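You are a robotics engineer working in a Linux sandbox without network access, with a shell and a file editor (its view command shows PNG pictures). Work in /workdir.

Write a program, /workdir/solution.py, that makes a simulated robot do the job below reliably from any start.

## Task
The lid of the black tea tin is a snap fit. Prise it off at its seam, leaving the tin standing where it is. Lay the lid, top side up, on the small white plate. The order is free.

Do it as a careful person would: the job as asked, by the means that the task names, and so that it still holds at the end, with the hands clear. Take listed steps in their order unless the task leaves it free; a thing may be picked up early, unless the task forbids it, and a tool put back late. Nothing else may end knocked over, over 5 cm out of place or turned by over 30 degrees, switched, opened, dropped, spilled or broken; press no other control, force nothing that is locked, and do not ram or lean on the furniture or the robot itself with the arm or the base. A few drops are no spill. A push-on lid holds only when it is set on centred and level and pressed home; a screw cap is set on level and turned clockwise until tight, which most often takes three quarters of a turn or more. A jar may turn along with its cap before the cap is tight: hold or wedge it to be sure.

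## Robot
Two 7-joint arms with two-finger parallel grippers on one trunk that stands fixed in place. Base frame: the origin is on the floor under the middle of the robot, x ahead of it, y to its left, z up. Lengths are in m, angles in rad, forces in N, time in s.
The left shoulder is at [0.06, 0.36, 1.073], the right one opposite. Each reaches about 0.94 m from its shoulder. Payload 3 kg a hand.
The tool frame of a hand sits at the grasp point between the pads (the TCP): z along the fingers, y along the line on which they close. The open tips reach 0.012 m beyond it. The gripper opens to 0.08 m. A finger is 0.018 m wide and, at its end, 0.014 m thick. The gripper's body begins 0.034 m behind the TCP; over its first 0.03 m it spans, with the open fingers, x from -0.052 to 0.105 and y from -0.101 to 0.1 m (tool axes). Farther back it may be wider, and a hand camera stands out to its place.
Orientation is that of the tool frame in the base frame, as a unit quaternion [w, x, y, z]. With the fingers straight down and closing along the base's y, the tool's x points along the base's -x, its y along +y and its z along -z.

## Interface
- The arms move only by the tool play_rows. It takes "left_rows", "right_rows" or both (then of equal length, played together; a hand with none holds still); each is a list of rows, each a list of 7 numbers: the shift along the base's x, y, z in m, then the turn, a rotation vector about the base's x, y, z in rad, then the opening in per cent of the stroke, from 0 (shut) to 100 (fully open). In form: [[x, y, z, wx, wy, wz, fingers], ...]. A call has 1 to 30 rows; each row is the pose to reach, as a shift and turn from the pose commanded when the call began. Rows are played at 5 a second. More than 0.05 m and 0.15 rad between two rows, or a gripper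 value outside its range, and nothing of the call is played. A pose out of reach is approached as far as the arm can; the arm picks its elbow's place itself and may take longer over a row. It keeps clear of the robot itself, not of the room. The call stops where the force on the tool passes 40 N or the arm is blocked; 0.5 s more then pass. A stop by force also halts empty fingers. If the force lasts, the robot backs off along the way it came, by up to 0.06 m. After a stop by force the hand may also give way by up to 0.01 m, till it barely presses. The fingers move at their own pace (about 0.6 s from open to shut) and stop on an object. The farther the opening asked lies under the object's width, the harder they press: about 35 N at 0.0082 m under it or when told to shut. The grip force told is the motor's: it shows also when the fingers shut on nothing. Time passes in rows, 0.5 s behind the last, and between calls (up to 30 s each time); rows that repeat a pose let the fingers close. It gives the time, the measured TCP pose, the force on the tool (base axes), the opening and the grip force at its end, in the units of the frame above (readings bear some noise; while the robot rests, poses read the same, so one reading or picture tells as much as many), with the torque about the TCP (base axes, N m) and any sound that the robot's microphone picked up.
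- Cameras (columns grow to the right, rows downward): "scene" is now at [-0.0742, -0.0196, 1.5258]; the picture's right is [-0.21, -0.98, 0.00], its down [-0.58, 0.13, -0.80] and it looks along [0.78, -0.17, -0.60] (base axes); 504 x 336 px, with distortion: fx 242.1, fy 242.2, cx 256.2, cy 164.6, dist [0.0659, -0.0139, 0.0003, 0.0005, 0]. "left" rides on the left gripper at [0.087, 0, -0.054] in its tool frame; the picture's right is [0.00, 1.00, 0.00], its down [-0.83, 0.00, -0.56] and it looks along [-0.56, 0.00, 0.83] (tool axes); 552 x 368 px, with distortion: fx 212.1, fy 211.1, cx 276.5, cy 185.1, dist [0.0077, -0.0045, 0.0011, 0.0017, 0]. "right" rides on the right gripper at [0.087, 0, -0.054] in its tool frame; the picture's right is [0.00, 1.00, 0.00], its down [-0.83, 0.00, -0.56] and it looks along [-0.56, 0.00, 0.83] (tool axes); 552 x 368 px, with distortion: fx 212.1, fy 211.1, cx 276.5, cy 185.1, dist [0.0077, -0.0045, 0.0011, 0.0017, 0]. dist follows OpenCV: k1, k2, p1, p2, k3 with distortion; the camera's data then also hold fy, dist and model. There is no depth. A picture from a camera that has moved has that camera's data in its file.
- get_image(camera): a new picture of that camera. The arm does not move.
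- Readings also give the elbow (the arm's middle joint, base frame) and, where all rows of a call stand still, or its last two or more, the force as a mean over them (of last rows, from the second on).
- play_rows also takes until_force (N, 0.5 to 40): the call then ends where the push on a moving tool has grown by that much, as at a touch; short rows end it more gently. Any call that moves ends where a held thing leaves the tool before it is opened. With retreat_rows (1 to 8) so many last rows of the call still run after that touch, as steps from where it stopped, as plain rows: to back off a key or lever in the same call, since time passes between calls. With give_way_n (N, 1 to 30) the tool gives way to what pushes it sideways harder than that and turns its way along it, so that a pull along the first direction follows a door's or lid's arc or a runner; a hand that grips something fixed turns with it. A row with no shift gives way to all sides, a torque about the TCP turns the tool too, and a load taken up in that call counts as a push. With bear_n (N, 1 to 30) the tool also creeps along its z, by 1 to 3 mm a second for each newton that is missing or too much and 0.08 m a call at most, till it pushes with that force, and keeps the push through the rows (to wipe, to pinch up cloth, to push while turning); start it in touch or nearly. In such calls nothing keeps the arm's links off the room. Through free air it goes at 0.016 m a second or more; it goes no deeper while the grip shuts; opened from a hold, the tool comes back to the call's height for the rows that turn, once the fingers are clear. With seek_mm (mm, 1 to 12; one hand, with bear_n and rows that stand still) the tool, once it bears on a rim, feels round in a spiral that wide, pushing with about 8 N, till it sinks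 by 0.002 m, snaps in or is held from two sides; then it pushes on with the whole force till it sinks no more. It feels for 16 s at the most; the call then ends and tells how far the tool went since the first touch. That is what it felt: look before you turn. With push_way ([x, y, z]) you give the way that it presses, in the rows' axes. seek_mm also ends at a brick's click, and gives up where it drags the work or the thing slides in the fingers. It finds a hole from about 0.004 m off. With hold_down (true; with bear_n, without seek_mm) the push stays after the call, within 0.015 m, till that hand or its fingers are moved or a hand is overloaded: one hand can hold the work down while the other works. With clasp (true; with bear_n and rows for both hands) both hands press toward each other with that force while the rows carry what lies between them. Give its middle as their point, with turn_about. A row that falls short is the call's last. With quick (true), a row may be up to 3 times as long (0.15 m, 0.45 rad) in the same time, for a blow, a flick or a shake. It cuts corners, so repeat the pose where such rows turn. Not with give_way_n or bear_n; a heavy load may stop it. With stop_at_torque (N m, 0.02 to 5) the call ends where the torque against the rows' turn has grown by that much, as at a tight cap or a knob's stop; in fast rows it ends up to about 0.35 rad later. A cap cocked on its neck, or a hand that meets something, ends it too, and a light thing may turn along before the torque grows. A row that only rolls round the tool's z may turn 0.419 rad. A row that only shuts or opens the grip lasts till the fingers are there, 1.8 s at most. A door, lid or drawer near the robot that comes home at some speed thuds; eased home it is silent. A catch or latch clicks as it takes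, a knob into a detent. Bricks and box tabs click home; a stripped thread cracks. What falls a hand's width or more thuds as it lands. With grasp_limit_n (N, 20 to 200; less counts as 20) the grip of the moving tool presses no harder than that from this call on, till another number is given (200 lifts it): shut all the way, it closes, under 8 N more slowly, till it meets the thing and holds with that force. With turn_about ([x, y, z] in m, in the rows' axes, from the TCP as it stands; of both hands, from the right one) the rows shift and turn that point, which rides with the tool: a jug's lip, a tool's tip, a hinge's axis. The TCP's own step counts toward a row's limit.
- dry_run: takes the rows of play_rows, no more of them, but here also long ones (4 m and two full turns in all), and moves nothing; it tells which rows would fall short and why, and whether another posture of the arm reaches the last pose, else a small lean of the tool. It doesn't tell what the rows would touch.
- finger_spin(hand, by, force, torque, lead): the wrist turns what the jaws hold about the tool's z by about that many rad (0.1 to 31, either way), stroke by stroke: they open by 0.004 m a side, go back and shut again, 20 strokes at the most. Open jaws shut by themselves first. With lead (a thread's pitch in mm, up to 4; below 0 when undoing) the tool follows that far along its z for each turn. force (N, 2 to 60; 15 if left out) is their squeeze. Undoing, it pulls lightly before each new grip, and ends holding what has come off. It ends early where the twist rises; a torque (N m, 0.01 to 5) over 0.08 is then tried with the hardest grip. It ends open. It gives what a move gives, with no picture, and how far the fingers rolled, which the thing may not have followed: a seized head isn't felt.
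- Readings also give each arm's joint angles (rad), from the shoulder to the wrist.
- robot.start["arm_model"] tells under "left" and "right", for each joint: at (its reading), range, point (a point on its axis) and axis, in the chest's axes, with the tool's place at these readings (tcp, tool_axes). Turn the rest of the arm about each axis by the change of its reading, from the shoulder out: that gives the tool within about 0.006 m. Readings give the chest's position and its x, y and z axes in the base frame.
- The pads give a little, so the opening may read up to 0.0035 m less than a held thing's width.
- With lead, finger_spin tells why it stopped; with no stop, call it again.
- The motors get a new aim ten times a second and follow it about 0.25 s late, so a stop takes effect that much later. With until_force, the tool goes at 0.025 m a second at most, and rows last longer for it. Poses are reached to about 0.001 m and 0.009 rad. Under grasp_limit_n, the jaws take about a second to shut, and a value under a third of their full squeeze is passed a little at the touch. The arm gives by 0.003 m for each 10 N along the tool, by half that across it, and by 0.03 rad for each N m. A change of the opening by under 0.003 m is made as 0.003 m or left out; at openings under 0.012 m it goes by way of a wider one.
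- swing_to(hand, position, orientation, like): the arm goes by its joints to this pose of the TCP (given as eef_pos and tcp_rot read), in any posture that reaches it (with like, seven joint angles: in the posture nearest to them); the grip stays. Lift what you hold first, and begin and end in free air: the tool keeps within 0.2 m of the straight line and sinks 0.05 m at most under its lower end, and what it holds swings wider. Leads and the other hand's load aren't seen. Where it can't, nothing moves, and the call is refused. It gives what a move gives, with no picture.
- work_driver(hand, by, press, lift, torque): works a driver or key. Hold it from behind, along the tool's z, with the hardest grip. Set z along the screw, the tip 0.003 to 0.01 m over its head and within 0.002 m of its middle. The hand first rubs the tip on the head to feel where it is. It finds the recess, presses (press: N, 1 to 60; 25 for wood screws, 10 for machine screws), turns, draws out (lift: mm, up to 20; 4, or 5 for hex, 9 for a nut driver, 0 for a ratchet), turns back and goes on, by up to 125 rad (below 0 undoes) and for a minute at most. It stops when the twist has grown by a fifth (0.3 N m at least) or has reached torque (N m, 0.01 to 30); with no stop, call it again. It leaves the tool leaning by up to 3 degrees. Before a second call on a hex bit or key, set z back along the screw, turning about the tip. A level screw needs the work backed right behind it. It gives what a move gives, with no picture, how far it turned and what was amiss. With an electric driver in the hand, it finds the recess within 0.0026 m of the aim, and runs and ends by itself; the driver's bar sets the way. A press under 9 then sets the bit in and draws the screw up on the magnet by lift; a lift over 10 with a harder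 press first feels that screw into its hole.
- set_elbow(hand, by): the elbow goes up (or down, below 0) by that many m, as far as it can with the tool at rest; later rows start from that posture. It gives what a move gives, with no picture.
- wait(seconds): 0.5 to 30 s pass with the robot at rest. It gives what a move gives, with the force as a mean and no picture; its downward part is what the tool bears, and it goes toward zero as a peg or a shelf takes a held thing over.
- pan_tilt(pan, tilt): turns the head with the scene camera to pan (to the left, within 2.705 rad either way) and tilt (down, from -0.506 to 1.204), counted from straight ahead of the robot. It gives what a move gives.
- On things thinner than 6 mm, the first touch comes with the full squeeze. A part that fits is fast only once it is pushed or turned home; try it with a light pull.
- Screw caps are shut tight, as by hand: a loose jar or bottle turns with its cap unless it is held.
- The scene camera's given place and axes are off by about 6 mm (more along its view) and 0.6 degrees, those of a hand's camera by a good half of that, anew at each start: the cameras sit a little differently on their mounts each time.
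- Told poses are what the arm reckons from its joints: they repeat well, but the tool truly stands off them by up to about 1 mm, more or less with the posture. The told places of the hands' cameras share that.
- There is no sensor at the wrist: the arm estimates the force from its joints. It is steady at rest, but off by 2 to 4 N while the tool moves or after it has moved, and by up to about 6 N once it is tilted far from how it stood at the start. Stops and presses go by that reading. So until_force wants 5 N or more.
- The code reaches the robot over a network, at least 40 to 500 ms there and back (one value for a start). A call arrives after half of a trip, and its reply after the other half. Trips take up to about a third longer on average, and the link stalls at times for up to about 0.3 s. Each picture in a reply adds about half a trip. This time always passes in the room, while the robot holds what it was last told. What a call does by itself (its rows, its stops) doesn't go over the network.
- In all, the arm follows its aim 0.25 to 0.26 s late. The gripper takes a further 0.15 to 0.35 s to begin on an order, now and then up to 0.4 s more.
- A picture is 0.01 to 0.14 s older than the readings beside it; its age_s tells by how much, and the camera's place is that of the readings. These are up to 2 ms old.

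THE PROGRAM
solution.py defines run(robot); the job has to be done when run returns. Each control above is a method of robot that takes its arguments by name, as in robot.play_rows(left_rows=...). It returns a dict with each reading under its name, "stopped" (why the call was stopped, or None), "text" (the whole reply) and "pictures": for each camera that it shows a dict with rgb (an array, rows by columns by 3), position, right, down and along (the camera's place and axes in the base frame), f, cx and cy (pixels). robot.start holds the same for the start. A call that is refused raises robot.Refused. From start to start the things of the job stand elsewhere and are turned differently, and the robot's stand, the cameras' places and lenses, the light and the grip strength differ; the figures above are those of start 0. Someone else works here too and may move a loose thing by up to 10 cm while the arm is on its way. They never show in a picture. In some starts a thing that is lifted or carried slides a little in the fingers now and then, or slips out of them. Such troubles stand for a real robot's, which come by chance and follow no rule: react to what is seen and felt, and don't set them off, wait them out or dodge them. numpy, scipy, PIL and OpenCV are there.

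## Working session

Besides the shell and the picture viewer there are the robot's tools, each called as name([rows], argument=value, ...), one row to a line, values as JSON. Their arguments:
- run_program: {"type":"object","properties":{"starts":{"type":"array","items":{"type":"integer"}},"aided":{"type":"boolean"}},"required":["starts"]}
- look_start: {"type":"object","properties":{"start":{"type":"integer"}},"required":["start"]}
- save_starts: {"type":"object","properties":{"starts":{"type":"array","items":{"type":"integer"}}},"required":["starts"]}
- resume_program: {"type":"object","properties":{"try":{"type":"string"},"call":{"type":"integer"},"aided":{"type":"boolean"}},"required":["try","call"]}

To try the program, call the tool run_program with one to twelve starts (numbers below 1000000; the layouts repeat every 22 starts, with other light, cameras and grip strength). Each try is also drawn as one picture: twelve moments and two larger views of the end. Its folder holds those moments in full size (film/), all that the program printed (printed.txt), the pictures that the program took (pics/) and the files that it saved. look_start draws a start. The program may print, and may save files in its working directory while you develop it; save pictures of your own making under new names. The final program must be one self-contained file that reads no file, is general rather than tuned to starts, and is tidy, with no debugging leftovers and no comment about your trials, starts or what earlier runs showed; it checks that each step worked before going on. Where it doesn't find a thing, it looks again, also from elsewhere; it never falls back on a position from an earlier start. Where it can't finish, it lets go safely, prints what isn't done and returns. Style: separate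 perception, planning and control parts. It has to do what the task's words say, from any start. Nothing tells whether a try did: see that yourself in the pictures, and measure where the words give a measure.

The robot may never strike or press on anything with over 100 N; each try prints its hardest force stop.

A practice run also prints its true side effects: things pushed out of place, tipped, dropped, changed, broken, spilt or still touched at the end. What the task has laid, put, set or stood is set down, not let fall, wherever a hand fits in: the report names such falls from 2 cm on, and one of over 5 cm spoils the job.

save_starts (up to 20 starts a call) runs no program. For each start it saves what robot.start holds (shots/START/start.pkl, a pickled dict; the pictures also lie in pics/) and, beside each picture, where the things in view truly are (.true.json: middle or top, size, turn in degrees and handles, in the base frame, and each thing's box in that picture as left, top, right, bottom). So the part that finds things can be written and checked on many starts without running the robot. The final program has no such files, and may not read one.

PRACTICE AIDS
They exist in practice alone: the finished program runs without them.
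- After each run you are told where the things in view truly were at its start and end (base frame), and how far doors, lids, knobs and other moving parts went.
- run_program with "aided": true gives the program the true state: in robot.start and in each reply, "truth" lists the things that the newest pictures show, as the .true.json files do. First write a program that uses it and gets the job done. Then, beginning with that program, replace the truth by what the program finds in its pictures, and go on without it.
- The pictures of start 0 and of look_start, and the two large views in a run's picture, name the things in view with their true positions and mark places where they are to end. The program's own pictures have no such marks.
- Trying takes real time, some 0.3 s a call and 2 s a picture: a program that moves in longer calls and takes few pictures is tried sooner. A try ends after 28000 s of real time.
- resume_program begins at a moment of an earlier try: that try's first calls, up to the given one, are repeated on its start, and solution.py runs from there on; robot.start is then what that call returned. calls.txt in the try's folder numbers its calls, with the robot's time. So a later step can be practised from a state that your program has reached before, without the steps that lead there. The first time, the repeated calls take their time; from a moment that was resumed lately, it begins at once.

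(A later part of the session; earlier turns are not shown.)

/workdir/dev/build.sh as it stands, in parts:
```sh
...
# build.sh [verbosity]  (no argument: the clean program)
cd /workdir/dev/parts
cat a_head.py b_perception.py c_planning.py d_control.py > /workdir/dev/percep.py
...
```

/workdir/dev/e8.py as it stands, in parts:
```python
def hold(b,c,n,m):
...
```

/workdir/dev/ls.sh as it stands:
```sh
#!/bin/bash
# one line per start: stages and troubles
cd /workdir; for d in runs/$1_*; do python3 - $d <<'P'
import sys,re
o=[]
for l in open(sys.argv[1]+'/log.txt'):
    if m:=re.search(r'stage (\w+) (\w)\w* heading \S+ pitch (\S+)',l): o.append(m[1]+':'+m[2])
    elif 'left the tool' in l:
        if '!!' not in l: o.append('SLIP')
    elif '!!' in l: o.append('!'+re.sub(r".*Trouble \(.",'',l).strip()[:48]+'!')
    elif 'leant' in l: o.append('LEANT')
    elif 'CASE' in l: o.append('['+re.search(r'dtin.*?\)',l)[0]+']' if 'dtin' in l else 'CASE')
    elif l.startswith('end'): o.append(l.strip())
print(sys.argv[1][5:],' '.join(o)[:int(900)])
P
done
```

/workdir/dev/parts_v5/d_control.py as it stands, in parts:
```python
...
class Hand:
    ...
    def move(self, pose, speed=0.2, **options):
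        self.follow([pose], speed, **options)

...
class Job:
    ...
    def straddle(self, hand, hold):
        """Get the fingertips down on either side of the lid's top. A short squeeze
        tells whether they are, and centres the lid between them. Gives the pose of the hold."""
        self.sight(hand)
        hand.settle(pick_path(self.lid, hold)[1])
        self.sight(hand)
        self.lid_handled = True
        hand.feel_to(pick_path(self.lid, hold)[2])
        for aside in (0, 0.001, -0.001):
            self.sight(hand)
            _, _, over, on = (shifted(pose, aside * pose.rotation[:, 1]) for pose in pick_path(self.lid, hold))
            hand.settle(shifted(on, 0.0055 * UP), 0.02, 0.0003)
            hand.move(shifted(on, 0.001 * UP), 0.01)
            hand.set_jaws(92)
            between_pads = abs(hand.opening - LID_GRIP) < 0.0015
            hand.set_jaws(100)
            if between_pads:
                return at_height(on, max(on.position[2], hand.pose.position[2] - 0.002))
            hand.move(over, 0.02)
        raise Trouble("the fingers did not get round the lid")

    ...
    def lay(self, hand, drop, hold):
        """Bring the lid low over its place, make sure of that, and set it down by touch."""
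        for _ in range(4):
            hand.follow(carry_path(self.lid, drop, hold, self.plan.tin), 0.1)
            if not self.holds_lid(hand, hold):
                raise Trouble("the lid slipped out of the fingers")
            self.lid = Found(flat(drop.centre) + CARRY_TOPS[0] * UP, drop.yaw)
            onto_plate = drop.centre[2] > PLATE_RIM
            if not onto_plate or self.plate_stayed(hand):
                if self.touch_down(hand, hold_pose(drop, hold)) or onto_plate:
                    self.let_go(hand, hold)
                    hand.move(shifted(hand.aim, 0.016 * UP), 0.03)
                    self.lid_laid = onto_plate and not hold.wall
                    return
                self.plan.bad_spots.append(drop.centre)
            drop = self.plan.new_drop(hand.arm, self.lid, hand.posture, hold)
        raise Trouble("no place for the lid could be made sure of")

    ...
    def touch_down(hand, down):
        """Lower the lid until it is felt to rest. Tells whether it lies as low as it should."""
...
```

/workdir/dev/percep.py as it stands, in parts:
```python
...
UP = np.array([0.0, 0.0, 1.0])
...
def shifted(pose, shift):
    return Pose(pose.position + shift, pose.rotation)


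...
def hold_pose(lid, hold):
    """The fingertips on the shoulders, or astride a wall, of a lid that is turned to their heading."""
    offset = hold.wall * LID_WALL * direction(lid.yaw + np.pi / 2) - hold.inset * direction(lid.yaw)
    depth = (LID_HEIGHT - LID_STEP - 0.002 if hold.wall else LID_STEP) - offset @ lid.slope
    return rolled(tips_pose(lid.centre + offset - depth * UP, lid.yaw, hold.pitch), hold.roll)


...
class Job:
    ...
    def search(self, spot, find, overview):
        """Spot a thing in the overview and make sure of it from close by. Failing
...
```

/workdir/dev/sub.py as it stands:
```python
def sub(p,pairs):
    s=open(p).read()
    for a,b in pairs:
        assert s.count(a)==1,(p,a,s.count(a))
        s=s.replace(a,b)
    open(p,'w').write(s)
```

```bash
cd /workdir && cat > dev/t34.py <<'E'
import glob,re,numpy as np
R=[];M=[]
for f in sorted(glob.glob('runs/0[5-9]*/log.txt')):
    L=open(f).read().split('\n'); st=None
    for i,l in enumerate(L):
        m=re.search(r'stage (\w+) (\w)\w* heading (\S+) pitch (\S+) side_up (\w+)',l)
        if m: st=m.groups(); pr=[]
        if st and st[0]=='carry' and st[4]=='top':
            m=re.search(r'jaws (92|0) \w+ o(\S+) g(\S+) z(\S+) ez(\S+) ey\S+ Fz(\S+)',l)
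            if m:
                o,g,z,ez,F=map(float,m.groups()[1:])
                if m[1]=='92': pr.append((o,z,ez))
                else: R.append((z>1,float(st[3]),ez,F,len(pr)-1,pr[0][2],pr[-1][1]-pr[-2][1],f[5:18],st[1]))
            if 'did not get round' in l: M.append((f[5:18],st[1],st[3],[(p[0],round(p[1],4),p[2]) for p in pr]))
for t in (True,False):
    r=[x for x in R if x[0]==t]; e=np.array([x[2] for x in r])
    print('tin' if t else 'counter',len(r),'ez pct',np.percentile(e,[5,25,50,75,95]).round(1),'tries',np.bincount([x[4] for x in r]),'probe ez',np.percentile([x[5] for x in r],[5,25,50,75,95]).round(1))
    for p in (80,70,63,55,46,38):
        e=[x[2] for x in r if x[1]==p]
        if e: print('  ',p,len(e),np.percentile(e,[10,50,90]).round(1))
for m in M: print(m)
E
python3 dev/t34.py
```

```text
tin 113 ez pct [0.9 1.2 1.5 1.8 2.2] tries [  0 112   0   1] probe ez [-0.5 -0.2  0.1  0.4  0.7]
   80 32 [1.1 1.6 2. ]
   70 21 [0.9 1.4 1.7]
   63 10 [1.1 1.6 2.1]
   55 14 [1.  1.4 2.7]
   46 17 [1.2 1.4 2. ]
   38 19 [1.1 1.6 2. ]
counter 144 ez pct [0.5 1.1 1.2 1.5 2. ] tries [  0 137   5   2] probe ez [-0.5 -0.2  0.   0.3  0.8]
   80 42 [0.9 1.3 1.9]
   70 35 [0.5 1.1 1.6]
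   63 12 [0.9 1.2 2. ]
   55 28 [0.8 1.3 1.7]
   46 14 [0.9 1.2 2.1]
   38 13 [0.7 1.3 1.8]
('058_start36/l', 'l', '38', [(73.9, 0.9227, 1.9), (73.9, 0.9227, 1.9), (73.9, 0.9224, 1.6)])
('060_start39/l', 'r', '80', [(73.8, 0.9209, 1.0), (73.8, 0.9208, 0.9), (73.8, 0.9204, 0.5)])
('060_start40/l', 'l', '38', [(74.1, 0.9224, 1.6), (74.1, 0.9221, 1.3), (74.1, 0.9225, 1.7)])
('060_start40/l', 'l', '38', [(73.9, 0.9225, 1.7), (74.1, 0.9222, 1.4), (74.1, 0.9223, 1.5)])
('060_start40/l', 'l', '38', [(73.6, 0.9222, 1.4), (73.6, 0.9223, 1.5), (73.6, 0.9224, 1.6)])
('060_start40/l', 'l', '38', [(73.6, 0.9223, 1.5), (73.6, 0.9223, 1.5), (73.8, 0.9223, 1.5)])
('060_start44/l', 'l', '80', [(74.1, 0.927, 1.1), (73.8, 0.927, 1.1), (73.8, 0.927, 1.1)])
('060_start46/l', 'l', '80', [(74.0, 0.9278, 1.9), (73.8, 0.9278, 1.9), (73.8, 0.9275, 1.6)])
('060_start47/l', 'l', '46', [(73.7, 1.0206, 0.3), (73.8, 1.0204, 0.1), (73.9, 1.0208, 0.5)])
('060_start47/l', 'l', '46', [(74.0, 1.0209, 0.6), (74.2, 1.0207, 0.4), (74.2, 1.0212, 0.9)])
('060_start47/l', 'l', '46', [(74.2, 1.0205, 0.2), (74.2, 1.0203, 0.0), (74.2, 1.0214, 1.1)])
('060_start47/l', 'l', '46', [(74.2, 1.0207, 0.4), (74.2, 1.0208, 0.5), (74.2, 1.0204, 0.1)])
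('060_start47/l', 'l', '46', [(74.2, 1.0205, 0.2), (74.2, 1.0204, 0.1), (74.2, 1.0211, 0.8)])
('060_start47/l', 'l', '46', [(74.3, 1.0204, 0.1), (74.2, 1.0212, 0.9), (74.2, 1.0203, 0.0)])
('060_start47/l', 'l', '46', [(74.2, 1.0205, 0.2), (74.0, 1.0208, 0.5), (74.2, 1.0205, 0.2)])
('060_start47/l', 'l', '46', [(74.2, 1.0203, 0.0), (74.2, 1.0202, -0.1), (74.2, 1.0205, 0.2)])
('060_start47/l', 'l', '46', [(74.2, 1.0203, 0.0), (74.2, 1.0202, -0.1), (74.2, 1.0205, 0.2)])
('067_start47/l', 'l', '46', [(73.8, 1.0203, 0.0), (74.0, 1.0206, 0.3), (74.2, 1.0207, 0.4)])
('068_start27/l', 'l', '70', [(74.2, 1.0207, 0.8), (74.2, 1.0203, 0.4), (74.2, 1.0199, 0.0)])
('069_start28/l', 'l', '38', [(74.0, 1.0289, -0.3), (74.0, 1.0301, 0.9), (74.0, 1.0287, -0.5)])
('069_start28/l', 'l', '38', [(74.0, 1.0295, 0.3), (74.0, 1.0292, -0.0), (74.0, 1.0292, -0.0)])
('069_start28/l', 'l', '38', [(74.0, 1.0293, 0.1), (74.0, 1.0288, -0.4), (74.0, 1.0291, -0.1)])
('069_start28/l', 'l', '38', [(74.0, 1.0297, 0.5), (74.0, 1.0295, 0.3), (74.0, 1.0291, -0.1)])
('069_start28/l', 'l', '38', [(74.1, 1.0287, -0.5), (74.0, 1.0296, 0.4), (74.0, 1.0294, 0.2)])
('069_start28/l', 'l', '38', [(74.0, 1.0295, 0.3), (74.0, 1.0294, 0.2), (74.1, 1.0286, -0.6)])
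('069_start38/l', 'r', '38', [(74.0, 1.0322, 1.0), (74.0, 1.0309, -0.3), (74.0, 1.0316, 0.4)])
('069_start38/l', 'r', '38', [(73.7, 1.0318, 0.6), (73.7, 1.0314, 0.2), (73.7, 1.0319, 0.7)])
('069_start38/l', 'r', '38', [(74.0, 1.0309, -0.3), (74.0, 1.0317, 0.5), (74.0, 1.032, 0.8)])
('069_start38/l', 'r', '38', [(74.0, 1.0312, 0.0), (74.0, 1.0313, 0.1), (74.0, 1.0316, 0.4)])
('069_start38/l', 'r', '38', [(74.0, 1.0322, 1.0), (74.0, 1.0308, -0.4), (74.0, 1.0312, 0.0)])
('069_start38/l', 'r', '38', [(74.0, 1.031, -0.2), (74.0, 1.0314, 0.2), (74.0, 1.0312, 0.0)])
('070_start38/l', 'r', '38', [(71.1, 1.0348, 0.0), (73.8, 1.0298, 0.6), (73.2, 1.0316, 2.4)])
('074_start26/l', 'l', '80', [(72.1, 0.9214, 0.0), (74.0, 0.9213, 1.4), (74.0, 0.921, 1.1)])
('074_start28/l', 'l', '38', [(74.0, 1.0273, 0.4), (74.0, 1.027, 0.1), (74.0, 1.0265, -0.4)])
('074_start28/l', 'l', '38', [(74.0, 1.0265, -0.4), (74.1, 1.0274, 0.5), (74.0, 1.0272, 0.3)])
('074_start28/l', 'l', '38', [(74.0, 1.0271, 0.2), (74.1, 1.027, 0.1), (74.1, 1.0278, 0.9)])
('074_start28/l', 'l', '38', [(74.1, 1.0264, -0.5), (74.1, 1.0275, 0.6), (74.1, 1.0269, 0.0)])
('074_start28/l', 'l', '46', [(74.0, 0.9228, 1.5), (74.0, 0.9221, 0.8), (73.9, 0.9228, 1.5)])
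('074_start33/l', 'r', '70', [(73.7, 0.9233, 2.4), (73.7, 0.9235, 2.6), (73.7, 0.9235, 2.6)])
('074_start33/l', 'r', '70', [(73.7, 0.9231, 2.2), (79.0, 0.922, 1.1), (79.0, 0.9214, 0.5)])
('081_start24/l', 'r', '80', [(73.6, 0.9201, 0.2), (73.6, 0.9201, 0.2), (73.6, 0.9201, 0.2)])
('081_start36/l', 'l', '46', [(73.9, 0.923, 1.7), (73.9, 0.9223, 1.0), (73.9, 0.923, 1.7)])
('088_start39/l', 'r', '46', [(73.8, 0.9222, 0.0), (73.8, 0.9222, 0.9), (73.8, 0.9221, 0.8)])
('090_start212/', 'l', '63', [(73.9, 1.021, 0.8), (73.9, 1.0205, 0.3), (73.9, 1.0211, 0.9)])
('090_start212/', 'l', '63', [(63.8, 1.021, 0.0), (74.2, 1.02, -0.2), (74.2, 1.0203, 0.1)])
('090_start212/', 'l', '63', [(74.2, 1.0206, 0.4), (74.2, 1.0203, 0.1), (73.9, 1.0212, 1.0)])
```

```bash
cd /workdir && cat > /tmp/e.py <<'E'
import sys; sys.path.insert(0,'/workdir/dev')
from sub import sub
sub('/workdir/dev/parts/d_control.py',[
("""        tells whether they are, and centres the lid between them. Gives the pose of the hold.\"\"\"
""","""        tells whether they are, and centres the lid between them; if not, they try
        lower and to either side. Gives the pose of the hold.\"\"\"
"""),
("for aside in (0, 0.001, -0.001):","for aside, above in ((0, 0.001), (0, -0.0005), (0.001, 0), (-0.001, 0)):"),
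("hand.move(shifted(on, 0.001 * UP), 0.01)","hand.move(shifted(on, above * UP), 0.01)"),
("if self.touch_down(hand, hold_pose(drop, hold)) or onto_plate:","if self.touch_down(hand, hold_pose(drop, hold)) or onto_plate or hold.wall:"),
])
E
python3 /tmp/e.py; dev/build.sh 2
```

```text
(no output)
```

run_program(starts=[212,224,225,226,227,228,229,230,231,232,233,234], aided=true)

```text
start 212: the program ran to its end; ended at 135 s after 73 calls; force stops 0; side effects: none; picture: runs/091_start212/film.png
truly, at the start (base frame, m): tea tin middle [0.785, -0.074, 0.946], turned -132.0 degrees; lid middle [0.785, -0.074, 0.997], turned -132.0 degrees; side plate middle [0.697, 0.211, 0.9], turned 125.0 degrees; gas range oven dial middle [0.555, 0.397, 0.803], turned to 0.0 degrees (shut 0.0, open 260.0); table spoon middle [0.802, -0.321, 0.895], turned -90.0 degrees
truly, at the end (base frame, m): tea tin middle [0.785, -0.074, 0.946], turned -131.0 degrees; lid middle [0.693, 0.208, 0.905], turned -104.0 degrees; side plate middle [0.697, 0.211, 0.9], turned 125.0 degrees
truly, parts that move: gas range oven dial turns from 0 (shut) to 260 (open) degrees: 0 at the start, 0 to 0 on the way, 0 at the end; pot cabinet drawer slides from 0 (shut) to 390 (open) mm: 0 at the start, 0 to 0 on the way, 0 at the end; gas range front right knob turns from 0 (shut) to 160 (open) degrees: 0 at the start, 0 to 0 on the way, 0 at the end
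troubles 0

start 224: the program ran to its end; ended at 141 s after 74 calls; force stops 0; side effects: none; picture: runs/091_start224/film.png
truly, at the start (base frame, m): tea tin middle [0.644, -0.127, 0.946], turned 33.0 degrees; lid middle [0.644, -0.127, 0.997], turned 33.0 degrees; side plate middle [0.823, 0.273, 0.9], turned 82.0 degrees; table spoon middle [0.802, -0.192, 0.895], turned -90.0 degrees
truly, at the end (base frame, m): tea tin middle [0.643, -0.127, 0.946], turned 33.0 degrees; lid middle [0.823, 0.271, 0.905], turned 83.0 degrees; side plate middle [0.823, 0.273, 0.9], turned 82.0 degrees
truly, parts that move: pot cabinet drawer slides from 0 (shut) to 390 (open) mm: 0 at the start, 0 to 0 on the way, 0 at the end; gas range oven dial turns from 0 (shut) to 260 (open) degrees: 0 at the start, 0 to 0 on the way, 0 at the end; gas range front right knob turns from 0 (shut) to 160 (open) degrees: 0 at the start, 0 to 0 on the way, 0 at the end
troubles 0

start 225: the program ran to its end; ended at 125 s after 73 calls; force stops 0; side effects: none; picture: runs/091_start225/film.png
truly, at the start (base frame, m): tea tin middle [0.727, -0.117, 0.946], turned 135.0 degrees; lid middle [0.727, -0.117, 0.997], turned 135.0 degrees; side plate middle [0.789, 0.239, 0.9], turned -178.0 degrees; table spoon middle [0.706, -0.352, 0.895], turned -90.0 degrees
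truly, at the end (base frame, m): tea tin middle [0.727, -0.118, 0.946], turned 135.0 degrees; lid middle [0.786, 0.237, 0.905], turned 169.0 degrees; side plate middle [0.789, 0.239, 0.9], turned -178.0 degrees
truly, parts that move: pot cabinet drawer slides from 0 (shut) to 390 (open) mm: 0 at the start, 0 to 0 on the way, 0 at the end; gas range oven dial turns from 0 (shut) to 260 (open) degrees: 0 at the start, 0 to 0 on the way, 0 at the end; gas range front right knob turns from 0 (shut) to 160 (open) degrees: 0 at the start, 0 to 0 on the way, 0 at the end
troubles 0

start 226: the program ran to its end; ended at 137 s after 72 calls; force stops 0; side effects: none; picture: runs/091_start226/film.png
truly, at the start (base frame, m): tea tin middle [0.81, -0.063, 0.946], turned 23.0 degrees; lid middle [0.81, -0.063, 0.997], turned 23.0 degrees; side plate middle [0.688, 0.249, 0.9], turned 93.0 degrees; table spoon middle [0.802, -0.196, 0.895], turned -90.0 degrees
truly, at the end (base frame, m): tea tin middle [0.81, -0.063, 0.946], turned 22.0 degrees; lid middle [0.688, 0.248, 0.905], turned 7.0 degrees; side plate middle [0.688, 0.249, 0.9], turned 93.0 degrees
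truly, parts that move: pot cabinet drawer slides from 0 (shut) to 390 (open) mm: 0 at the start, 0 to 0 on the way, 0 at the end; gas range oven dial turns from 0 (shut) to 260 (open) degrees: 0 at the start, 0 to 0 on the way, 0 at the end; gas range front right knob turns from 0 (shut) to 160 (open) degrees: 0 at the start, 0 to 0 on the way, 0 at the end
troubles 0

start 227: the program ran to its end; ended at 123 s after 71 calls; force stops 0; side effects: none; picture: runs/091_start227/film.png
truly, at the start (base frame, m): tea tin middle [0.748, -0.297, 0.946], turned 162.0 degrees; lid middle [0.748, -0.297, 0.997], turned 162.0 degrees; side plate middle [0.674, 0.063, 0.9], turned -134.0 degrees
truly, at the end (base frame, m): tea tin middle [0.748, -0.297, 0.946], turned 162.0 degrees; lid middle [0.674, 0.061, 0.905], turned -145.0 degrees; side plate middle [0.674, 0.063, 0.9], turned -134.0 degrees
truly, parts that move: pot cabinet drawer slides from 0 (shut) to 390 (open) mm: 0 at the start, 0 to 0 on the way, 0 at the end; gas range oven dial turns from 0 (shut) to 260 (open) degrees: 0 at the start, 0 to 0 on the way, 0 at the end
troubles 0

start 228: the program ran to its end; ended at 135 s after 76 calls; force stops 0; side effects: none; picture: runs/091_start228/film.png
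truly, at the start (base frame, m): tea tin middle [0.817, -0.173, 0.946], turned -123.0 degrees; lid middle [0.817, -0.173, 0.997], turned -123.0 degrees; side plate middle [0.944, 0.137, 0.9], turned -71.0 degrees; table spoon middle [0.802, -0.304, 0.895], turned -90.0 degrees; gas range oven dial middle [0.555, 0.447, 0.803], turned to 0.0 degrees (shut 0.0, open 260.0)
truly, at the end (base frame, m): tea tin middle [0.817, -0.173, 0.946], turned -123.0 degrees; lid middle [0.942, 0.134, 0.905], turned -104.0 degrees; side plate middle [0.944, 0.137, 0.9], turned -72.0 degrees
truly, parts that move: gas range oven dial turns from 0 (shut) to 260 (open) degrees: 0 at the start, 0 to 0 on the way, 0 at the end; pot cabinet drawer slides from 0 (shut) to 390 (open) mm: 0 at the start, 0 to 0 on the way, 0 at the end
troubles 0

start 229: the program ran to its end; ended at 116 s after 69 calls; force stops 0; side effects: none; picture: runs/091_start229/film.png
truly, at the start (base frame, m): tea tin middle [0.667, 0.093, 0.946], turned -136.0 degrees; lid middle [0.667, 0.093, 0.997], turned -136.0 degrees; side plate middle [0.954, 0.226, 0.9], turned -79.0 degrees; table spoon middle [0.852, -0.103, 0.895], turned -90.0 degrees
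truly, at the end (base frame, m): tea tin middle [0.667, 0.094, 0.946], turned -136.0 degrees; lid middle [0.954, 0.223, 0.905], turned 171.0 degrees; side plate middle [0.954, 0.226, 0.9], turned -79.0 degrees
truly, parts that move: pot cabinet drawer slides from 0 (shut) to 390 (open) mm: 0 at the start, 0 to 0 on the way, 0 at the end; gas range oven dial turns from 0 (shut) to 260 (open) degrees: 0 at the start, 0 to 0 on the way, 0 at the end
troubles 0

start 230: the program ran to its end; ended at 132 s after 72 calls; force stops 0; side effects: none; picture: runs/091_start230/film.png
truly, at the start (base frame, m): tea tin middle [0.829, -0.031, 0.946], turned 54.0 degrees; lid middle [0.829, -0.031, 0.997], turned 54.0 degrees; side plate middle [0.842, 0.275, 0.9], turned 10.0 degrees; table spoon middle [0.802, -0.174, 0.895], turned -90.0 degrees; pot cabinet drawer middle [0.762, -0.118, 0.762], slid to 0.0 (shut 0.0, open 0.39)
truly, at the end (base frame, m): tea tin middle [0.829, -0.032, 0.946], turned 54.0 degrees; lid middle [0.838, 0.274, 0.905], turned 84.0 degrees; side plate middle [0.842, 0.275, 0.9], turned 10.0 degrees
truly, parts that move: pot cabinet drawer slides from 0 (shut) to 390 (open) mm: 0 at the start, 0 to 0 on the way, 0 at the end; gas range oven dial turns from 0 (shut) to 260 (open) degrees: 0 at the start, 0 to 0 on the way, 0 at the end; gas range front right knob turns from 0 (shut) to 160 (open) degrees: 0 at the start, 0 to 0 on the way, 0 at the end
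troubles 0

start 231: the program ran to its end; ended at 136 s after 71 calls; force stops 0; side effects: none; picture: runs/091_start231/film.png
truly, at the start (base frame, m): tea tin middle [0.723, -0.128, 0.946], turned 149.0 degrees; lid middle [0.723, -0.128, 0.997], turned 149.0 degrees; side plate middle [0.689, 0.185, 0.9], turned -47.0 degrees; table spoon middle [0.846, -0.352, 0.895], turned -90.0 degrees
truly, at the end (base frame, m): tea tin middle [0.723, -0.128, 0.946], turned 149.0 degrees; lid middle [0.687, 0.182, 0.905], turned 164.0 degrees; side plate middle [0.689, 0.185, 0.9], turned -47.0 degrees
truly, parts that move: pot cabinet drawer slides from 0 (shut) to 390 (open) mm: 0 at the start, 0 to 0 on the way, 0 at the end; gas range oven dial turns from 0 (shut) to 260 (open) degrees: 0 at the start, 0 to 0 on the way, 0 at the end
troubles 0

start 232: the program ran to its end; ended at 307 s after 154 calls; force stops 0; side effects: none; picture: runs/091_start232/film.png
truly, at the start (base frame, m): tea tin middle [0.677, -0.078, 0.946], turned 36.0 degrees; lid middle [0.677, -0.078, 0.997], turned 36.0 degrees; side plate middle [0.948, 0.119, 0.9], turned -134.0 degrees
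truly, at the end (base frame, m): tea tin middle [0.677, -0.078, 0.946], turned 36.0 degrees; lid middle [0.951, 0.118, 0.905], turned -15.0 degrees; side plate middle [0.948, 0.119, 0.9], turned -134.0 degrees
truly, parts that move: pot cabinet drawer slides from 0 (shut) to 390 (open) mm: 0 at the start, 0 to 0 on the way, 0 at the end; gas range oven dial turns from 0 (shut) to 260 (open) degrees: 0 at the start, 0 to 0 on the way, 0 at the end
troubles 1

start 233: the program ran to its end; ended at 132 s after 71 calls; force stops 0; side effects: none; picture: runs/091_start233/film.png
truly, at the start (base frame, m): tea tin middle [0.835, -0.183, 0.946], turned 73.0 degrees; lid middle [0.835, -0.183, 0.997], turned 73.0 degrees; side plate middle [0.803, 0.12, 0.9], turned 21.0 degrees
truly, at the end (base frame, m): tea tin middle [0.835, -0.184, 0.946], turned 74.0 degrees; lid middle [0.802, 0.119, 0.905], turned 123.0 degrees; side plate middle [0.803, 0.12, 0.9], turned 21.0 degrees
truly, parts that move: pot cabinet drawer slides from 0 (shut) to 390 (open) mm: 0 at the start, 0 to 0 on the way, 0 at the end; gas range oven dial turns from 0 (shut) to 260 (open) degrees: 0 at the start, 0 to 0 on the way, 0 at the end
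troubles 0

start 234: the program ran to its end; ended at 136 s after 72 calls; force stops 0; side effects: none; picture: runs/091_start234/film.png
truly, at the start (base frame, m): tea tin middle [0.785, -0.074, 0.946], turned -132.0 degrees; lid middle [0.785, -0.074, 0.997], turned -132.0 degrees; side plate middle [0.697, 0.211, 0.9], turned 125.0 degrees; table spoon middle [0.802, -0.321, 0.895], turned -90.0 degrees; pot cabinet drawer middle [0.762, -0.168, 0.762], slid to 0.0 (shut 0.0, open 0.39)
truly, at the end (base frame, m): tea tin middle [0.784, -0.075, 0.946], turned -132.0 degrees; lid middle [0.695, 0.208, 0.905], turned -104.0 degrees; side plate middle [0.697, 0.211, 0.9], turned 125.0 degrees
truly, parts that move: pot cabinet drawer slides from 0 (shut) to 390 (open) mm: 0 at the start, 0 to 0 on the way, 0 at the end; gas range oven dial turns from 0 (shut) to 260 (open) degrees: 0 at the start, 0 to 0 on the way, 0 at the end; gas range front right knob turns from 0 (shut) to 160 (open) degrees: 0 at the start, 0 to 0 on the way, 0 at the end
troubles 0
```

```bash
cd /workdir && dev/ls.sh 091
```

```text
091_start212 prise:r carry:l end lid(693 208 896-914 y-104 t0) tea(785 -74 890-1003 y-131 t0)
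091_start224 prise:l carry:l end lid(823 271 896-914 y83 t0) tea(643 -127 890-1003 y33 t0)
091_start225 prise:r carry:l end lid(786 237 896-914 y169 t0) tea(727 -118 890-1003 y135 t0)
091_start226 prise:l carry:l end lid(688 248 896-914 y7 t0) tea(810 -63 890-1003 y22 t0)
091_start227 prise:r carry:r end lid(674 61 896-914 y-145 t0) tea(748 -297 890-1003 y162 t0)
091_start228 prise:r carry:l end lid(942 134 896-914 y-104 t0) tea(817 -173 890-1003 y-123 t0)
091_start229 prise:l carry:l end lid(954 223 896-914 y171 t0) tea(667 94 890-1003 y-136 t0)
091_start230 prise:r carry:l end lid(838 274 896-914 y84 t0) tea(829 -32 890-1003 y54 t0)
091_start231 prise:r carry:l end lid(687 182 896-914 y164 t0) tea(723 -128 890-1003 y149 t0)
091_start232 prise:l carry:l SLIP feel:l flip:l feel:l carry:l end lid(951 118 896-914 y-15 t0) tea(677 -78 890-1003 y36 t0)
091_start233 prise:r carry:r end lid(802 119 896-914 y123 t0) tea(835 -184 890-1003 y74 t0)
091_start234 prise:r carry:l end lid(695 208 896-914 y-104 t0) tea(784 -75 890-1003 y-132 t0)
```

run_program(starts=[235,236,237,238,239,240,241,242,243,244,245,246], aided=true)

```text
start 235: the program ran to its end; ended at 215 s after 110 calls; force stops 0; side effects: none; picture: runs/092_start235/film.png
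truly, at the start (base frame, m): tea tin middle [0.804, -0.251, 0.946], turned 137.0 degrees; lid middle [0.804, -0.251, 0.997], turned 137.0 degrees; side plate middle [0.932, 0.117, 0.9], turned -53.0 degrees; table spoon middle [0.89, -0.352, 0.895], turned -90.0 degrees
truly, at the end (base frame, m): tea tin middle [0.804, -0.251, 0.946], turned 137.0 degrees; lid middle [0.933, 0.116, 0.905], turned 164.0 degrees; side plate middle [0.932, 0.117, 0.9], turned -53.0 degrees
truly, parts that move: pot cabinet drawer slides from 0 (shut) to 390 (open) mm: 0 at the start, 0 to 0 on the way, 0 at the end
troubles 0

start 236: the program ran to its end; ended at 224 s after 109 calls; force stops 0; side effects: none; picture: runs/092_start236/film.png
truly, at the start (base frame, m): tea tin middle [0.961, -0.273, 0.946], turned -53.0 degrees; lid middle [0.961, -0.273, 0.997], turned -53.0 degrees; side plate middle [0.845, 0.181, 0.9], turned 107.0 degrees
truly, at the end (base frame, m): tea tin middle [0.961, -0.273, 0.946], turned -53.0 degrees; lid middle [0.844, 0.18, 0.905], turned -13.0 degrees; side plate middle [0.845, 0.181, 0.9], turned 107.0 degrees
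truly, parts that move: pot cabinet drawer slides from 0 (shut) to 390 (open) mm: 0 at the start, 0 to 0 on the way, 0 at the end
troubles 0

start 237: the program ran to its end; ended at 131 s after 69 calls; force stops 0; side effects: none; picture: runs/092_start237/film.png
truly, at the start (base frame, m): tea tin middle [0.624, -0.212, 0.946], turned 108.0 degrees; lid middle [0.624, -0.212, 0.997], turned 108.0 degrees; side plate middle [0.832, -0.054, 0.9], turned -32.0 degrees
truly, at the end (base frame, m): tea tin middle [0.625, -0.211, 0.946], turned 107.0 degrees; lid middle [0.828, -0.053, 0.905], turned 112.0 degrees; side plate middle [0.832, -0.054, 0.9], turned -32.0 degrees
truly, parts that move: pot cabinet drawer slides from 0 (shut) to 390 (open) mm: 0 at the start, 0 to 0 on the way, 0 at the end
troubles 0

start 238: the program ran to its end; ended at 135 s after 69 calls; force stops 0; side effects: none; picture: runs/092_start238/film.png
truly, at the start (base frame, m): tea tin middle [0.79, -0.119, 0.946], turned -3.0 degrees; lid middle [0.79, -0.119, 0.997], turned -3.0 degrees; side plate middle [0.898, 0.292, 0.9], turned -146.0 degrees; gas range oven dial middle [0.555, 0.498, 0.803], turned to 0.0 degrees (shut 0.0, open 260.0)
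truly, at the end (base frame, m): tea tin middle [0.789, -0.118, 0.946], turned -3.0 degrees; lid middle [0.899, 0.291, 0.905], turned -5.0 degrees; side plate middle [0.898, 0.292, 0.9], turned -146.0 degrees
truly, parts that move: gas range oven dial turns from 0 (shut) to 260 (open) degrees: 0 at the start, 0 to 0 on the way, 0 at the end; pot cabinet drawer slides from 0 (shut) to 390 (open) mm: 0 at the start, 0 to 0 on the way, 0 at the end
troubles 0

start 239: the program ran to its end; ended at 150 s after 75 calls; force stops 0; side effects: none; picture: runs/092_start239/film.png
truly, at the start (base frame, m): tea tin middle [0.66, -0.231, 0.946], turned 140.0 degrees; lid middle [0.66, -0.231, 0.997], turned 140.0 degrees; side plate middle [0.808, 0.137, 0.9], turned -112.0 degrees; table spoon middle [0.698, -0.352, 0.895], turned -90.0 degrees
truly, at the end (base frame, m): tea tin middle [0.659, -0.231, 0.946], turned 140.0 degrees; lid middle [0.808, 0.137, 0.905], turned 163.0 degrees; side plate middle [0.808, 0.137, 0.9], turned -113.0 degrees
truly, parts that move: pot cabinet drawer slides from 0 (shut) to 390 (open) mm: 0 at the start, 0 to 0 on the way, 0 at the end; gas range oven dial turns from 0 (shut) to 260 (open) degrees: 0 at the start, 0 to 0 on the way, 0 at the end
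troubles 0

start 240: the program ran to its end; ended at 188 s after 105 calls; force stops 0; side effects: none; picture: runs/092_start240/film.png
truly, at the start (base frame, m): tea tin middle [0.805, -0.29, 0.946], turned 20.0 degrees; lid middle [0.805, -0.29, 0.997], turned 20.0 degrees; side plate middle [0.937, 0.215, 0.9], turned 50.0 degrees
truly, at the end (base frame, m): tea tin middle [0.805, -0.289, 0.946], turned 19.0 degrees; lid middle [0.936, 0.213, 0.905], turned -10.0 degrees; side plate middle [0.937, 0.215, 0.9], turned 50.0 degrees
truly, parts that move: pot cabinet drawer slides from 0 (shut) to 390 (open) mm: 0 at the start, 0 to 0 on the way, 0 at the end
troubles 0

start 241: the program ran to its end; ended at 118 s after 70 calls; force stops 0; side effects: none; picture: runs/092_start241/film.png
truly, at the start (base frame, m): tea tin middle [0.752, -0.17, 0.946], turned 172.0 degrees; lid middle [0.752, -0.17, 0.997], turned 172.0 degrees; side plate middle [0.954, -0.128, 0.9], turned -139.0 degrees
truly, at the end (base frame, m): tea tin middle [0.752, -0.169, 0.946], turned 171.0 degrees; lid middle [0.926, -0.134, 0.908], turned -165.0 degrees; side plate middle [0.954, -0.128, 0.9], turned -139.0 degrees
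truly, parts that move: pot cabinet drawer slides from 0 (shut) to 390 (open) mm: 0 at the start, 0 to 0 on the way, 0 at the end
troubles 0

start 242: the program ran to its end; ended at 146 s after 75 calls; force stops 0; side effects: none; picture: runs/092_start242/film.png
truly, at the start (base frame, m): tea tin middle [0.652, -0.298, 0.946], turned -154.0 degrees; lid middle [0.652, -0.298, 0.997], turned -154.0 degrees; side plate middle [0.728, 0.013, 0.9], turned 58.0 degrees; table spoon middle [0.64, -0.402, 0.895], turned -90.0 degrees
truly, at the end (base frame, m): tea tin middle [0.652, -0.298, 0.946], turned -154.0 degrees; lid middle [0.729, 0.012, 0.905], turned -101.0 degrees; side plate middle [0.728, 0.013, 0.9], turned 58.0 degrees
truly, parts that move: pot cabinet drawer slides from 0 (shut) to 390 (open) mm: 0 at the start, 0 to 0 on the way, 0 at the end; gas range oven dial turns from 0 (shut) to 260 (open) degrees: 0 at the start, 0 to 0 on the way, 0 at the end
troubles 0

start 243: the program ran to its end; ended at 128 s after 71 calls; force stops 0; side effects: none; picture: runs/092_start243/film.png
truly, at the start (base frame, m): tea tin middle [0.742, -0.035, 0.946], turned 178.0 degrees; lid middle [0.742, -0.035, 0.997], turned 178.0 degrees; side plate middle [0.816, 0.237, 0.9], turned 109.0 degrees; table spoon middle [0.639, -0.302, 0.895], turned -90.0 degrees
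truly, at the end (base frame, m): tea tin middle [0.742, -0.034, 0.946], turned 178.0 degrees; lid middle [0.818, 0.233, 0.905], turned 171.0 degrees; side plate middle [0.816, 0.237, 0.9], turned 109.0 degrees
truly, parts that move: pot cabinet drawer slides from 0 (shut) to 390 (open) mm: 0 at the start, 0 to 0 on the way, 0 at the end; gas range oven dial turns from 0 (shut) to 260 (open) degrees: 0 at the start, 0 to 0 on the way, 0 at the end
troubles 0

start 244: the program ran to its end; ended at 136 s after 72 calls; force stops 0; side effects: none; picture: runs/092_start244/film.png
truly, at the start (base frame, m): tea tin middle [0.711, -0.149, 0.946], turned -57.0 degrees; lid middle [0.711, -0.149, 0.997], turned -57.0 degrees; side plate middle [0.719, 0.056, 0.9], turned -20.0 degrees; table spoon middle [0.736, -0.402, 0.895], turned -90.0 degrees; gas range oven dial middle [0.555, 0.397, 0.803], turned to 0.0 degrees (shut 0.0, open 260.0)
truly, at the end (base frame, m): tea tin middle [0.712, -0.15, 0.946], turned -56.0 degrees; lid middle [0.717, 0.056, 0.905], turned 32.0 degrees; side plate middle [0.719, 0.056, 0.9], turned -20.0 degrees
truly, parts that move: gas range oven dial turns from 0 (shut) to 260 (open) degrees: 0 at the start, 0 to 0 on the way, 0 at the end; pot cabinet drawer slides from 0 (shut) to 390 (open) mm: 0 at the start, 0 to 0 on the way, 0 at the end
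troubles 0

start 245: the program ran to its end; ended at 254 s after 129 calls; force stops 0; side effects: none; picture: runs/092_start245/film.png
truly, at the start (base frame, m): tea tin middle [0.737, -0.021, 0.946], turned 20.0 degrees; lid middle [0.737, -0.021, 0.997], turned 20.0 degrees; side plate middle [0.969, 0.244, 0.9], turned -52.0 degrees; table spoon middle [0.802, -0.226, 0.895], turned -90.0 degrees; gas range oven dial middle [0.555, 0.447, 0.803], turned to 0.0 degrees (shut 0.0, open 260.0)
truly, at the end (base frame, m): tea tin middle [0.738, -0.021, 0.946], turned 19.0 degrees; lid middle [0.966, 0.242, 0.905], turned -7.0 degrees; side plate middle [0.969, 0.244, 0.9], turned -52.0 degrees
truly, parts that move: gas range oven dial turns from 0 (shut) to 260 (open) degrees: 0 at the start, 0 to 0 on the way, 0 at the end; pot cabinet drawer slides from 0 (shut) to 390 (open) mm: 0 at the start, 0 to 0 on the way, 0 at the end
troubles 1

start 246: the program ran to its end; ended at 130 s after 74 calls; force stops 0; side effects: none; picture: runs/092_start246/film.png
truly, at the start (base frame, m): tea tin middle [0.644, -0.127, 0.946], turned 33.0 degrees; lid middle [0.644, -0.127, 0.997], turned 33.0 degrees; side plate middle [0.823, 0.273, 0.9], turned 83.0 degrees; table spoon middle [0.802, -0.192, 0.895], turned -90.0 degrees
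truly, at the end (base frame, m): tea tin middle [0.643, -0.128, 0.946], turned 33.0 degrees; lid middle [0.822, 0.273, 0.905], turned 84.0 degrees; side plate middle [0.823, 0.273, 0.9], turned 83.0 degrees
truly, parts that move: pot cabinet drawer slides from 0 (shut) to 390 (open) mm: 0 at the start, 0 to 0 on the way, 0 at the end; gas range oven dial turns from 0 (shut) to 260 (open) degrees: 0 at the start, 0 to 0 on the way, 0 at the end; gas range front right knob turns from 0 (shut) to 160 (open) degrees: 0 at the start, 0 to 0 on the way, 0 at the end
troubles 0
```

```bash
cd /workdir && dev/ls.sh 092
```

```text
092_start235 prise:r carry:r carry:l end lid(933 116 896-914 y164 t0) tea(804 -251 890-1003 y137 t0)
092_start236 prise:r carry:r SLIP carry:l end lid(844 180 896-914 y-13 t0) tea(961 -273 890-1003 y-53 t0)
092_start237 prise:l carry:r end lid(828 -53 896-914 y112 t0) tea(625 -211 890-1003 y107 t0)
092_start238 prise:r carry:l end lid(899 291 896-914 y-5 t0) tea(789 -118 890-1003 y-3 t0)
092_start239 prise:r carry:l end lid(808 137 896-914 y163 t0) tea(659 -231 890-1003 y140 t0)
092_start240 prise:r carry:r carry:l end lid(936 213 896-914 y-10 t0) tea(805 -289 890-1003 y19 t0)
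092_start241 prise:r carry:r end lid(926 -134 896-919 y-165 t3) tea(752 -169 890-1003 y171 t0)
092_start242 prise:r carry:l end lid(729 12 896-914 y-101 t0) tea(652 -298 890-1003 y-154 t0)
092_start243 prise:r carry:l end lid(818 233 896-914 y171 t0) tea(742 -34 890-1003 y178 t0)
092_start244 prise:l carry:r end lid(717 56 896-914 y32 t0) tea(712 -150 890-1003 y-56 t0)
092_start245 prise:l carry:l SLIP nudge:l feel:l carry:l end lid(966 242 896-914 y-7 t0) tea(738 -21 890-1003 y19 t0)
092_start246 prise:l carry:l end lid(822 273 896-914 y84 t0) tea(643 -128 890-1003 y33 t0)
```

run_program(starts=[247,248,249,250,251,252,253,254,255,256,257,258], aided=true)

```text
start 247: the program ran to its end; ended at 153 s after 73 calls; force stops 0; side effects: none; picture: runs/093_start247/film.png
truly, at the start (base frame, m): tea tin middle [0.727, -0.117, 0.946], turned 135.0 degrees; lid middle [0.727, -0.117, 0.997], turned 135.0 degrees; side plate middle [0.789, 0.239, 0.9], turned -178.0 degrees; table spoon middle [0.706, -0.352, 0.895], turned -90.0 degrees; gas range oven dial middle [0.555, 0.447, 0.803], turned to 0.0 degrees (shut 0.0, open 260.0)
truly, at the end (base frame, m): tea tin middle [0.727, -0.117, 0.946], turned 135.0 degrees; lid middle [0.792, 0.239, 0.905], turned 171.0 degrees; side plate middle [0.789, 0.239, 0.9], turned -178.0 degrees
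truly, parts that move: gas range oven dial turns from 0 (shut) to 260 (open) degrees: 0 at the start, 0 to 0 on the way, 0 at the end; pot cabinet drawer slides from 0 (shut) to 390 (open) mm: 0 at the start, 0 to 0 on the way, 0 at the end; gas range front right knob turns from 0 (shut) to 160 (open) degrees: 0 at the start, 0 to 0 on the way, 0 at the end
troubles 0

start 248: the program ran to its end; ended at 133 s after 73 calls; force stops 0; side effects: none; picture: runs/093_start248/film.png
truly, at the start (base frame, m): tea tin middle [0.81, -0.063, 0.946], turned 23.0 degrees; lid middle [0.81, -0.063, 0.997], turned 23.0 degrees; side plate middle [0.688, 0.249, 0.9], turned 93.0 degrees; table spoon middle [0.802, -0.196, 0.895], turned -90.0 degrees
truly, at the end (base frame, m): tea tin middle [0.811, -0.063, 0.946], turned 23.0 degrees; lid middle [0.686, 0.248, 0.905], turned 45.0 degrees; side plate middle [0.688, 0.249, 0.9], turned 93.0 degrees
truly, parts that move: pot cabinet drawer slides from 0 (shut) to 390 (open) mm: 0 at the start, 0 to 0 on the way, 0 at the end; gas range oven dial turns from 0 (shut) to 260 (open) degrees: 0 at the start, 0 to 0 on the way, 0 at the end; gas range front right knob turns from 0 (shut) to 160 (open) degrees: 0 at the start, 0 to 0 on the way, 0 at the end
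troubles 0

start 249: the program ran to its end; ended at 133 s after 73 calls; force stops 0; side effects: none; picture: runs/093_start249/film.png
truly, at the start (base frame, m): tea tin middle [0.748, -0.297, 0.946], turned 162.0 degrees; lid middle [0.748, -0.297, 0.997], turned 162.0 degrees; side plate middle [0.674, 0.063, 0.9], turned -134.0 degrees
truly, at the end (base frame, m): tea tin middle [0.748, -0.296, 0.946], turned 161.0 degrees; lid middle [0.674, 0.063, 0.905], turned -146.0 degrees; side plate middle [0.674, 0.063, 0.9], turned -134.0 degrees
truly, parts that move: pot cabinet drawer slides from 0 (shut) to 390 (open) mm: 0 at the start, 0 to 0 on the way, 0 at the end; gas range oven dial turns from 0 (shut) to 260 (open) degrees: 0 at the start, 0 to 0 on the way, 0 at the end
troubles 0

start 250: the program ran to its end; ended at 130 s after 72 calls; force stops 0; side effects: none; picture: runs/093_start250/film.png
truly, at the start (base frame, m): tea tin middle [0.817, -0.173, 0.946], turned -123.0 degrees; lid middle [0.817, -0.173, 0.997], turned -123.0 degrees; side plate middle [0.944, 0.137, 0.9], turned -71.0 degrees; table spoon middle [0.802, -0.304, 0.895], turned -90.0 degrees
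truly, at the end (base frame, m): tea tin middle [0.817, -0.175, 0.946], turned -122.0 degrees; lid middle [0.938, 0.134, 0.905], turned -104.0 degrees; side plate middle [0.944, 0.137, 0.9], turned -72.0 degrees
truly, parts that move: pot cabinet drawer slides from 0 (shut) to 390 (open) mm: 0 at the start, 0 to 0 on the way, 0 at the end
troubles 0

start 251: the program ran to its end; ended at 118 s after 69 calls; force stops 0; side effects: none; picture: runs/093_start251/film.png
truly, at the start (base frame, m): tea tin middle [0.667, 0.093, 0.946], turned -136.0 degrees; lid middle [0.667, 0.093, 0.997], turned -136.0 degrees; side plate middle [0.954, 0.226, 0.9], turned -79.0 degrees; table spoon middle [0.852, -0.103, 0.895], turned -90.0 degrees
truly, at the end (base frame, m): tea tin middle [0.668, 0.093, 0.946], turned -136.0 degrees; lid middle [0.955, 0.224, 0.905], turned 172.0 degrees; side plate middle [0.954, 0.226, 0.9], turned -79.0 degrees
truly, parts that move: pot cabinet drawer slides from 0 (shut) to 390 (open) mm: 0 at the start, 0 to 0 on the way, 0 at the end; gas range oven dial turns from 0 (shut) to 260 (open) degrees: 0 at the start, 0 to 0 on the way, 0 at the end
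troubles 0

start 252: the program ran to its end; ended at 134 s after 72 calls; force stops 0; side effects: none; picture: runs/093_start252/film.png
truly, at the start (base frame, m): tea tin middle [0.829, -0.031, 0.946], turned 54.0 degrees; lid middle [0.829, -0.031, 0.997], turned 54.0 degrees; side plate middle [0.842, 0.275, 0.9], turned 10.0 degrees; table spoon middle [0.802, -0.174, 0.895], turned -90.0 degrees; gas range oven dial middle [0.555, 0.447, 0.803], turned to 0.0 degrees (shut 0.0, open 260.0); pot cabinet drawer middle [0.762, -0.118, 0.762], slid to 0.0 (shut 0.0, open 0.39)
truly, at the end (base frame, m): tea tin middle [0.829, -0.032, 0.946], turned 55.0 degrees; lid middle [0.843, 0.273, 0.905], turned 83.0 degrees; side plate middle [0.842, 0.275, 0.9], turned 10.0 degrees
truly, parts that move: gas range oven dial turns from 0 (shut) to 260 (open) degrees: 0 at the start, 0 to 0 on the way, 0 at the end; pot cabinet drawer slides from 0 (shut) to 390 (open) mm: 0 at the start, 0 to 0 on the way, 0 at the end
troubles 0

start 253: the program ran to its end; ended at 126 s after 69 calls; force stops 0; side effects: none; picture: runs/093_start253/film.png
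truly, at the start (base frame, m): tea tin middle [0.723, -0.128, 0.946], turned 149.0 degrees; lid middle [0.723, -0.128, 0.997], turned 149.0 degrees; side plate middle [0.689, 0.185, 0.9], turned -47.0 degrees; gas range oven dial middle [0.555, 0.447, 0.803], turned to 0.0 degrees (shut 0.0, open 260.0)
truly, at the end (base frame, m): tea tin middle [0.724, -0.129, 0.946], turned 150.0 degrees; lid middle [0.69, 0.185, 0.905], turned 165.0 degrees; side plate middle [0.689, 0.185, 0.9], turned -47.0 degrees
truly, parts that move: gas range oven dial turns from 0 (shut) to 260 (open) degrees: 0 at the start, 0 to 0 on the way, 0 at the end; pot cabinet drawer slides from 0 (shut) to 390 (open) mm: 0 at the start, 0 to 0 on the way, 0 at the end
troubles 0

start 254: the program ran to its end; ended at 135 s after 75 calls; force stops 0; side effects: none; picture: runs/093_start254/film.png
truly, at the start (base frame, m): tea tin middle [0.677, -0.078, 0.946], turned 36.0 degrees; lid middle [0.677, -0.078, 0.997], turned 36.0 degrees; side plate middle [0.948, 0.119, 0.9], turned -134.0 degrees
truly, at the end (base frame, m): tea tin middle [0.677, -0.078, 0.946], turned 36.0 degrees; lid middle [0.951, 0.117, 0.905], turned -15.0 degrees; side plate middle [0.948, 0.119, 0.9], turned -134.0 degrees
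truly, parts that move: pot cabinet drawer slides from 0 (shut) to 390 (open) mm: 0 at the start, 0 to 0 on the way, 0 at the end
troubles 0

start 255: the program ran to its end; ended at 133 s after 71 calls; force stops 0; side effects: none; picture: runs/093_start255/film.png
truly, at the start (base frame, m): tea tin middle [0.835, -0.183, 0.946], turned 73.0 degrees; lid middle [0.835, -0.183, 0.997], turned 73.0 degrees; side plate middle [0.803, 0.12, 0.9], turned 20.0 degrees
truly, at the end (base frame, m): tea tin middle [0.834, -0.183, 0.946], turned 73.0 degrees; lid middle [0.804, 0.118, 0.905], turned 122.0 degrees; side plate middle [0.803, 0.12, 0.9], turned 20.0 degrees
truly, parts that move: pot cabinet drawer slides from 0 (shut) to 390 (open) mm: 0 at the start, 0 to 0 on the way, 0 at the end; gas range oven dial turns from 0 (shut) to 260 (open) degrees: 0 at the start, 0 to 0 on the way, 0 at the end
troubles 0

start 256: the program ran to its end; ended at 513 s after 198 calls; force stops 0; side effects: none; picture: runs/093_start256/film.png
truly, at the start (base frame, m): tea tin middle [0.785, -0.074, 0.946], turned -132.0 degrees; lid middle [0.785, -0.074, 0.997], turned -132.0 degrees; side plate middle [0.697, 0.211, 0.9], turned 125.0 degrees; table spoon middle [0.802, -0.321, 0.895], turned -90.0 degrees
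truly, at the end (base frame, m): tea tin middle [0.785, -0.075, 0.946], turned -131.0 degrees; lid middle [0.693, 0.207, 0.905], turned -138.0 degrees; side plate middle [0.697, 0.211, 0.9], turned 125.0 degrees
truly, parts that move: pot cabinet drawer slides from 0 (shut) to 390 (open) mm: 0 at the start, 0 to 0 on the way, 0 at the end; gas range oven dial turns from 0 (shut) to 260 (open) degrees: 0 at the start, 0 to 0 on the way, 0 at the end; gas range front right knob turns from 0 (shut) to 160 (open) degrees: 0 at the start, 0 to 0 on the way, 0 at the end
troubles 1

start 257: the program ran to its end; ended at 194 s after 103 calls; force stops 0; side effects: none; picture: runs/093_start257/film.png
truly, at the start (base frame, m): tea tin middle [0.804, -0.251, 0.946], turned 137.0 degrees; lid middle [0.804, -0.251, 0.997], turned 137.0 degrees; side plate middle [0.932, 0.117, 0.9], turned -53.0 degrees
truly, at the end (base frame, m): tea tin middle [0.804, -0.251, 0.946], turned 138.0 degrees; lid middle [0.934, 0.115, 0.905], turned 164.0 degrees; side plate middle [0.932, 0.117, 0.9], turned -53.0 degrees
truly, parts that move: pot cabinet drawer slides from 0 (shut) to 390 (open) mm: 0 at the start, 0 to 0 on the way, 0 at the end
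troubles 0

start 258: the program ran to its end; ended at 203 s after 98 calls; force stops 0; side effects: none; picture: runs/093_start258/film.png
truly, at the start (base frame, m): tea tin middle [0.961, -0.273, 0.946], turned -53.0 degrees; lid middle [0.961, -0.273, 0.997], turned -53.0 degrees; side plate middle [0.845, 0.181, 0.9], turned 107.0 degrees; table spoon middle [0.802, -0.418, 0.895], turned -90.0 degrees; pot cabinet drawer middle [0.762, -0.018, 0.762], slid to 0.0 (shut 0.0, open 0.39)
truly, at the end (base frame, m): tea tin middle [0.96, -0.273, 0.946], turned -53.0 degrees; lid middle [0.841, 0.179, 0.905], turned -13.0 degrees; side plate middle [0.845, 0.181, 0.9], turned 107.0 degrees
truly, parts that move: pot cabinet drawer slides from 0 (shut) to 390 (open) mm: 0 at the start, 0 to 0 on the way, 0 at the end
troubles 0
```

```bash
cd /workdir && dev/ls.sh 093
```

```text
093_start247 prise:r carry:l end lid(792 239 896-914 y171 t0) tea(727 -117 890-1003 y135 t0)
093_start248 prise:l carry:l end lid(686 248 896-914 y45 t0) tea(811 -63 890-1003 y23 t0)
093_start249 prise:r carry:r end lid(674 63 896-914 y-146 t0) tea(748 -296 890-1003 y161 t0)
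093_start250 prise:r carry:l end lid(938 134 896-914 y-104 t0) tea(817 -175 890-1003 y-122 t0)
093_start251 prise:l carry:l end lid(955 224 896-914 y172 t0) tea(668 93 890-1003 y-136 t0)
093_start252 prise:r carry:l end lid(843 273 896-914 y83 t0) tea(829 -32 890-1003 y55 t0)
093_start253 prise:r carry:l end lid(690 185 896-914 y165 t0) tea(724 -129 890-1003 y150 t0)
093_start254 prise:l carry:l end lid(951 117 896-914 y-15 t0) tea(677 -78 890-1003 y36 t0)
093_start255 prise:r carry:r end lid(804 118 896-914 y122 t0) tea(834 -183 890-1003 y73 t0)
093_start256 prise:r carry:l SLIP nudge:l feel:l slide:l slide:l flip:r feel:r carry:r end lid(693 207 896-914 y-138 t0) tea(785 -75 890-1003 y-131 t0)
093_start257 prise:r carry:r carry:l end lid(934 115 896-914 y164 t0) tea(804 -251 890-1003 y138 t0)
093_start258 prise:r carry:r carry:l end lid(841 179 896-914 y-13 t0) tea(960 -273 890-1003 y-53 t0)
```

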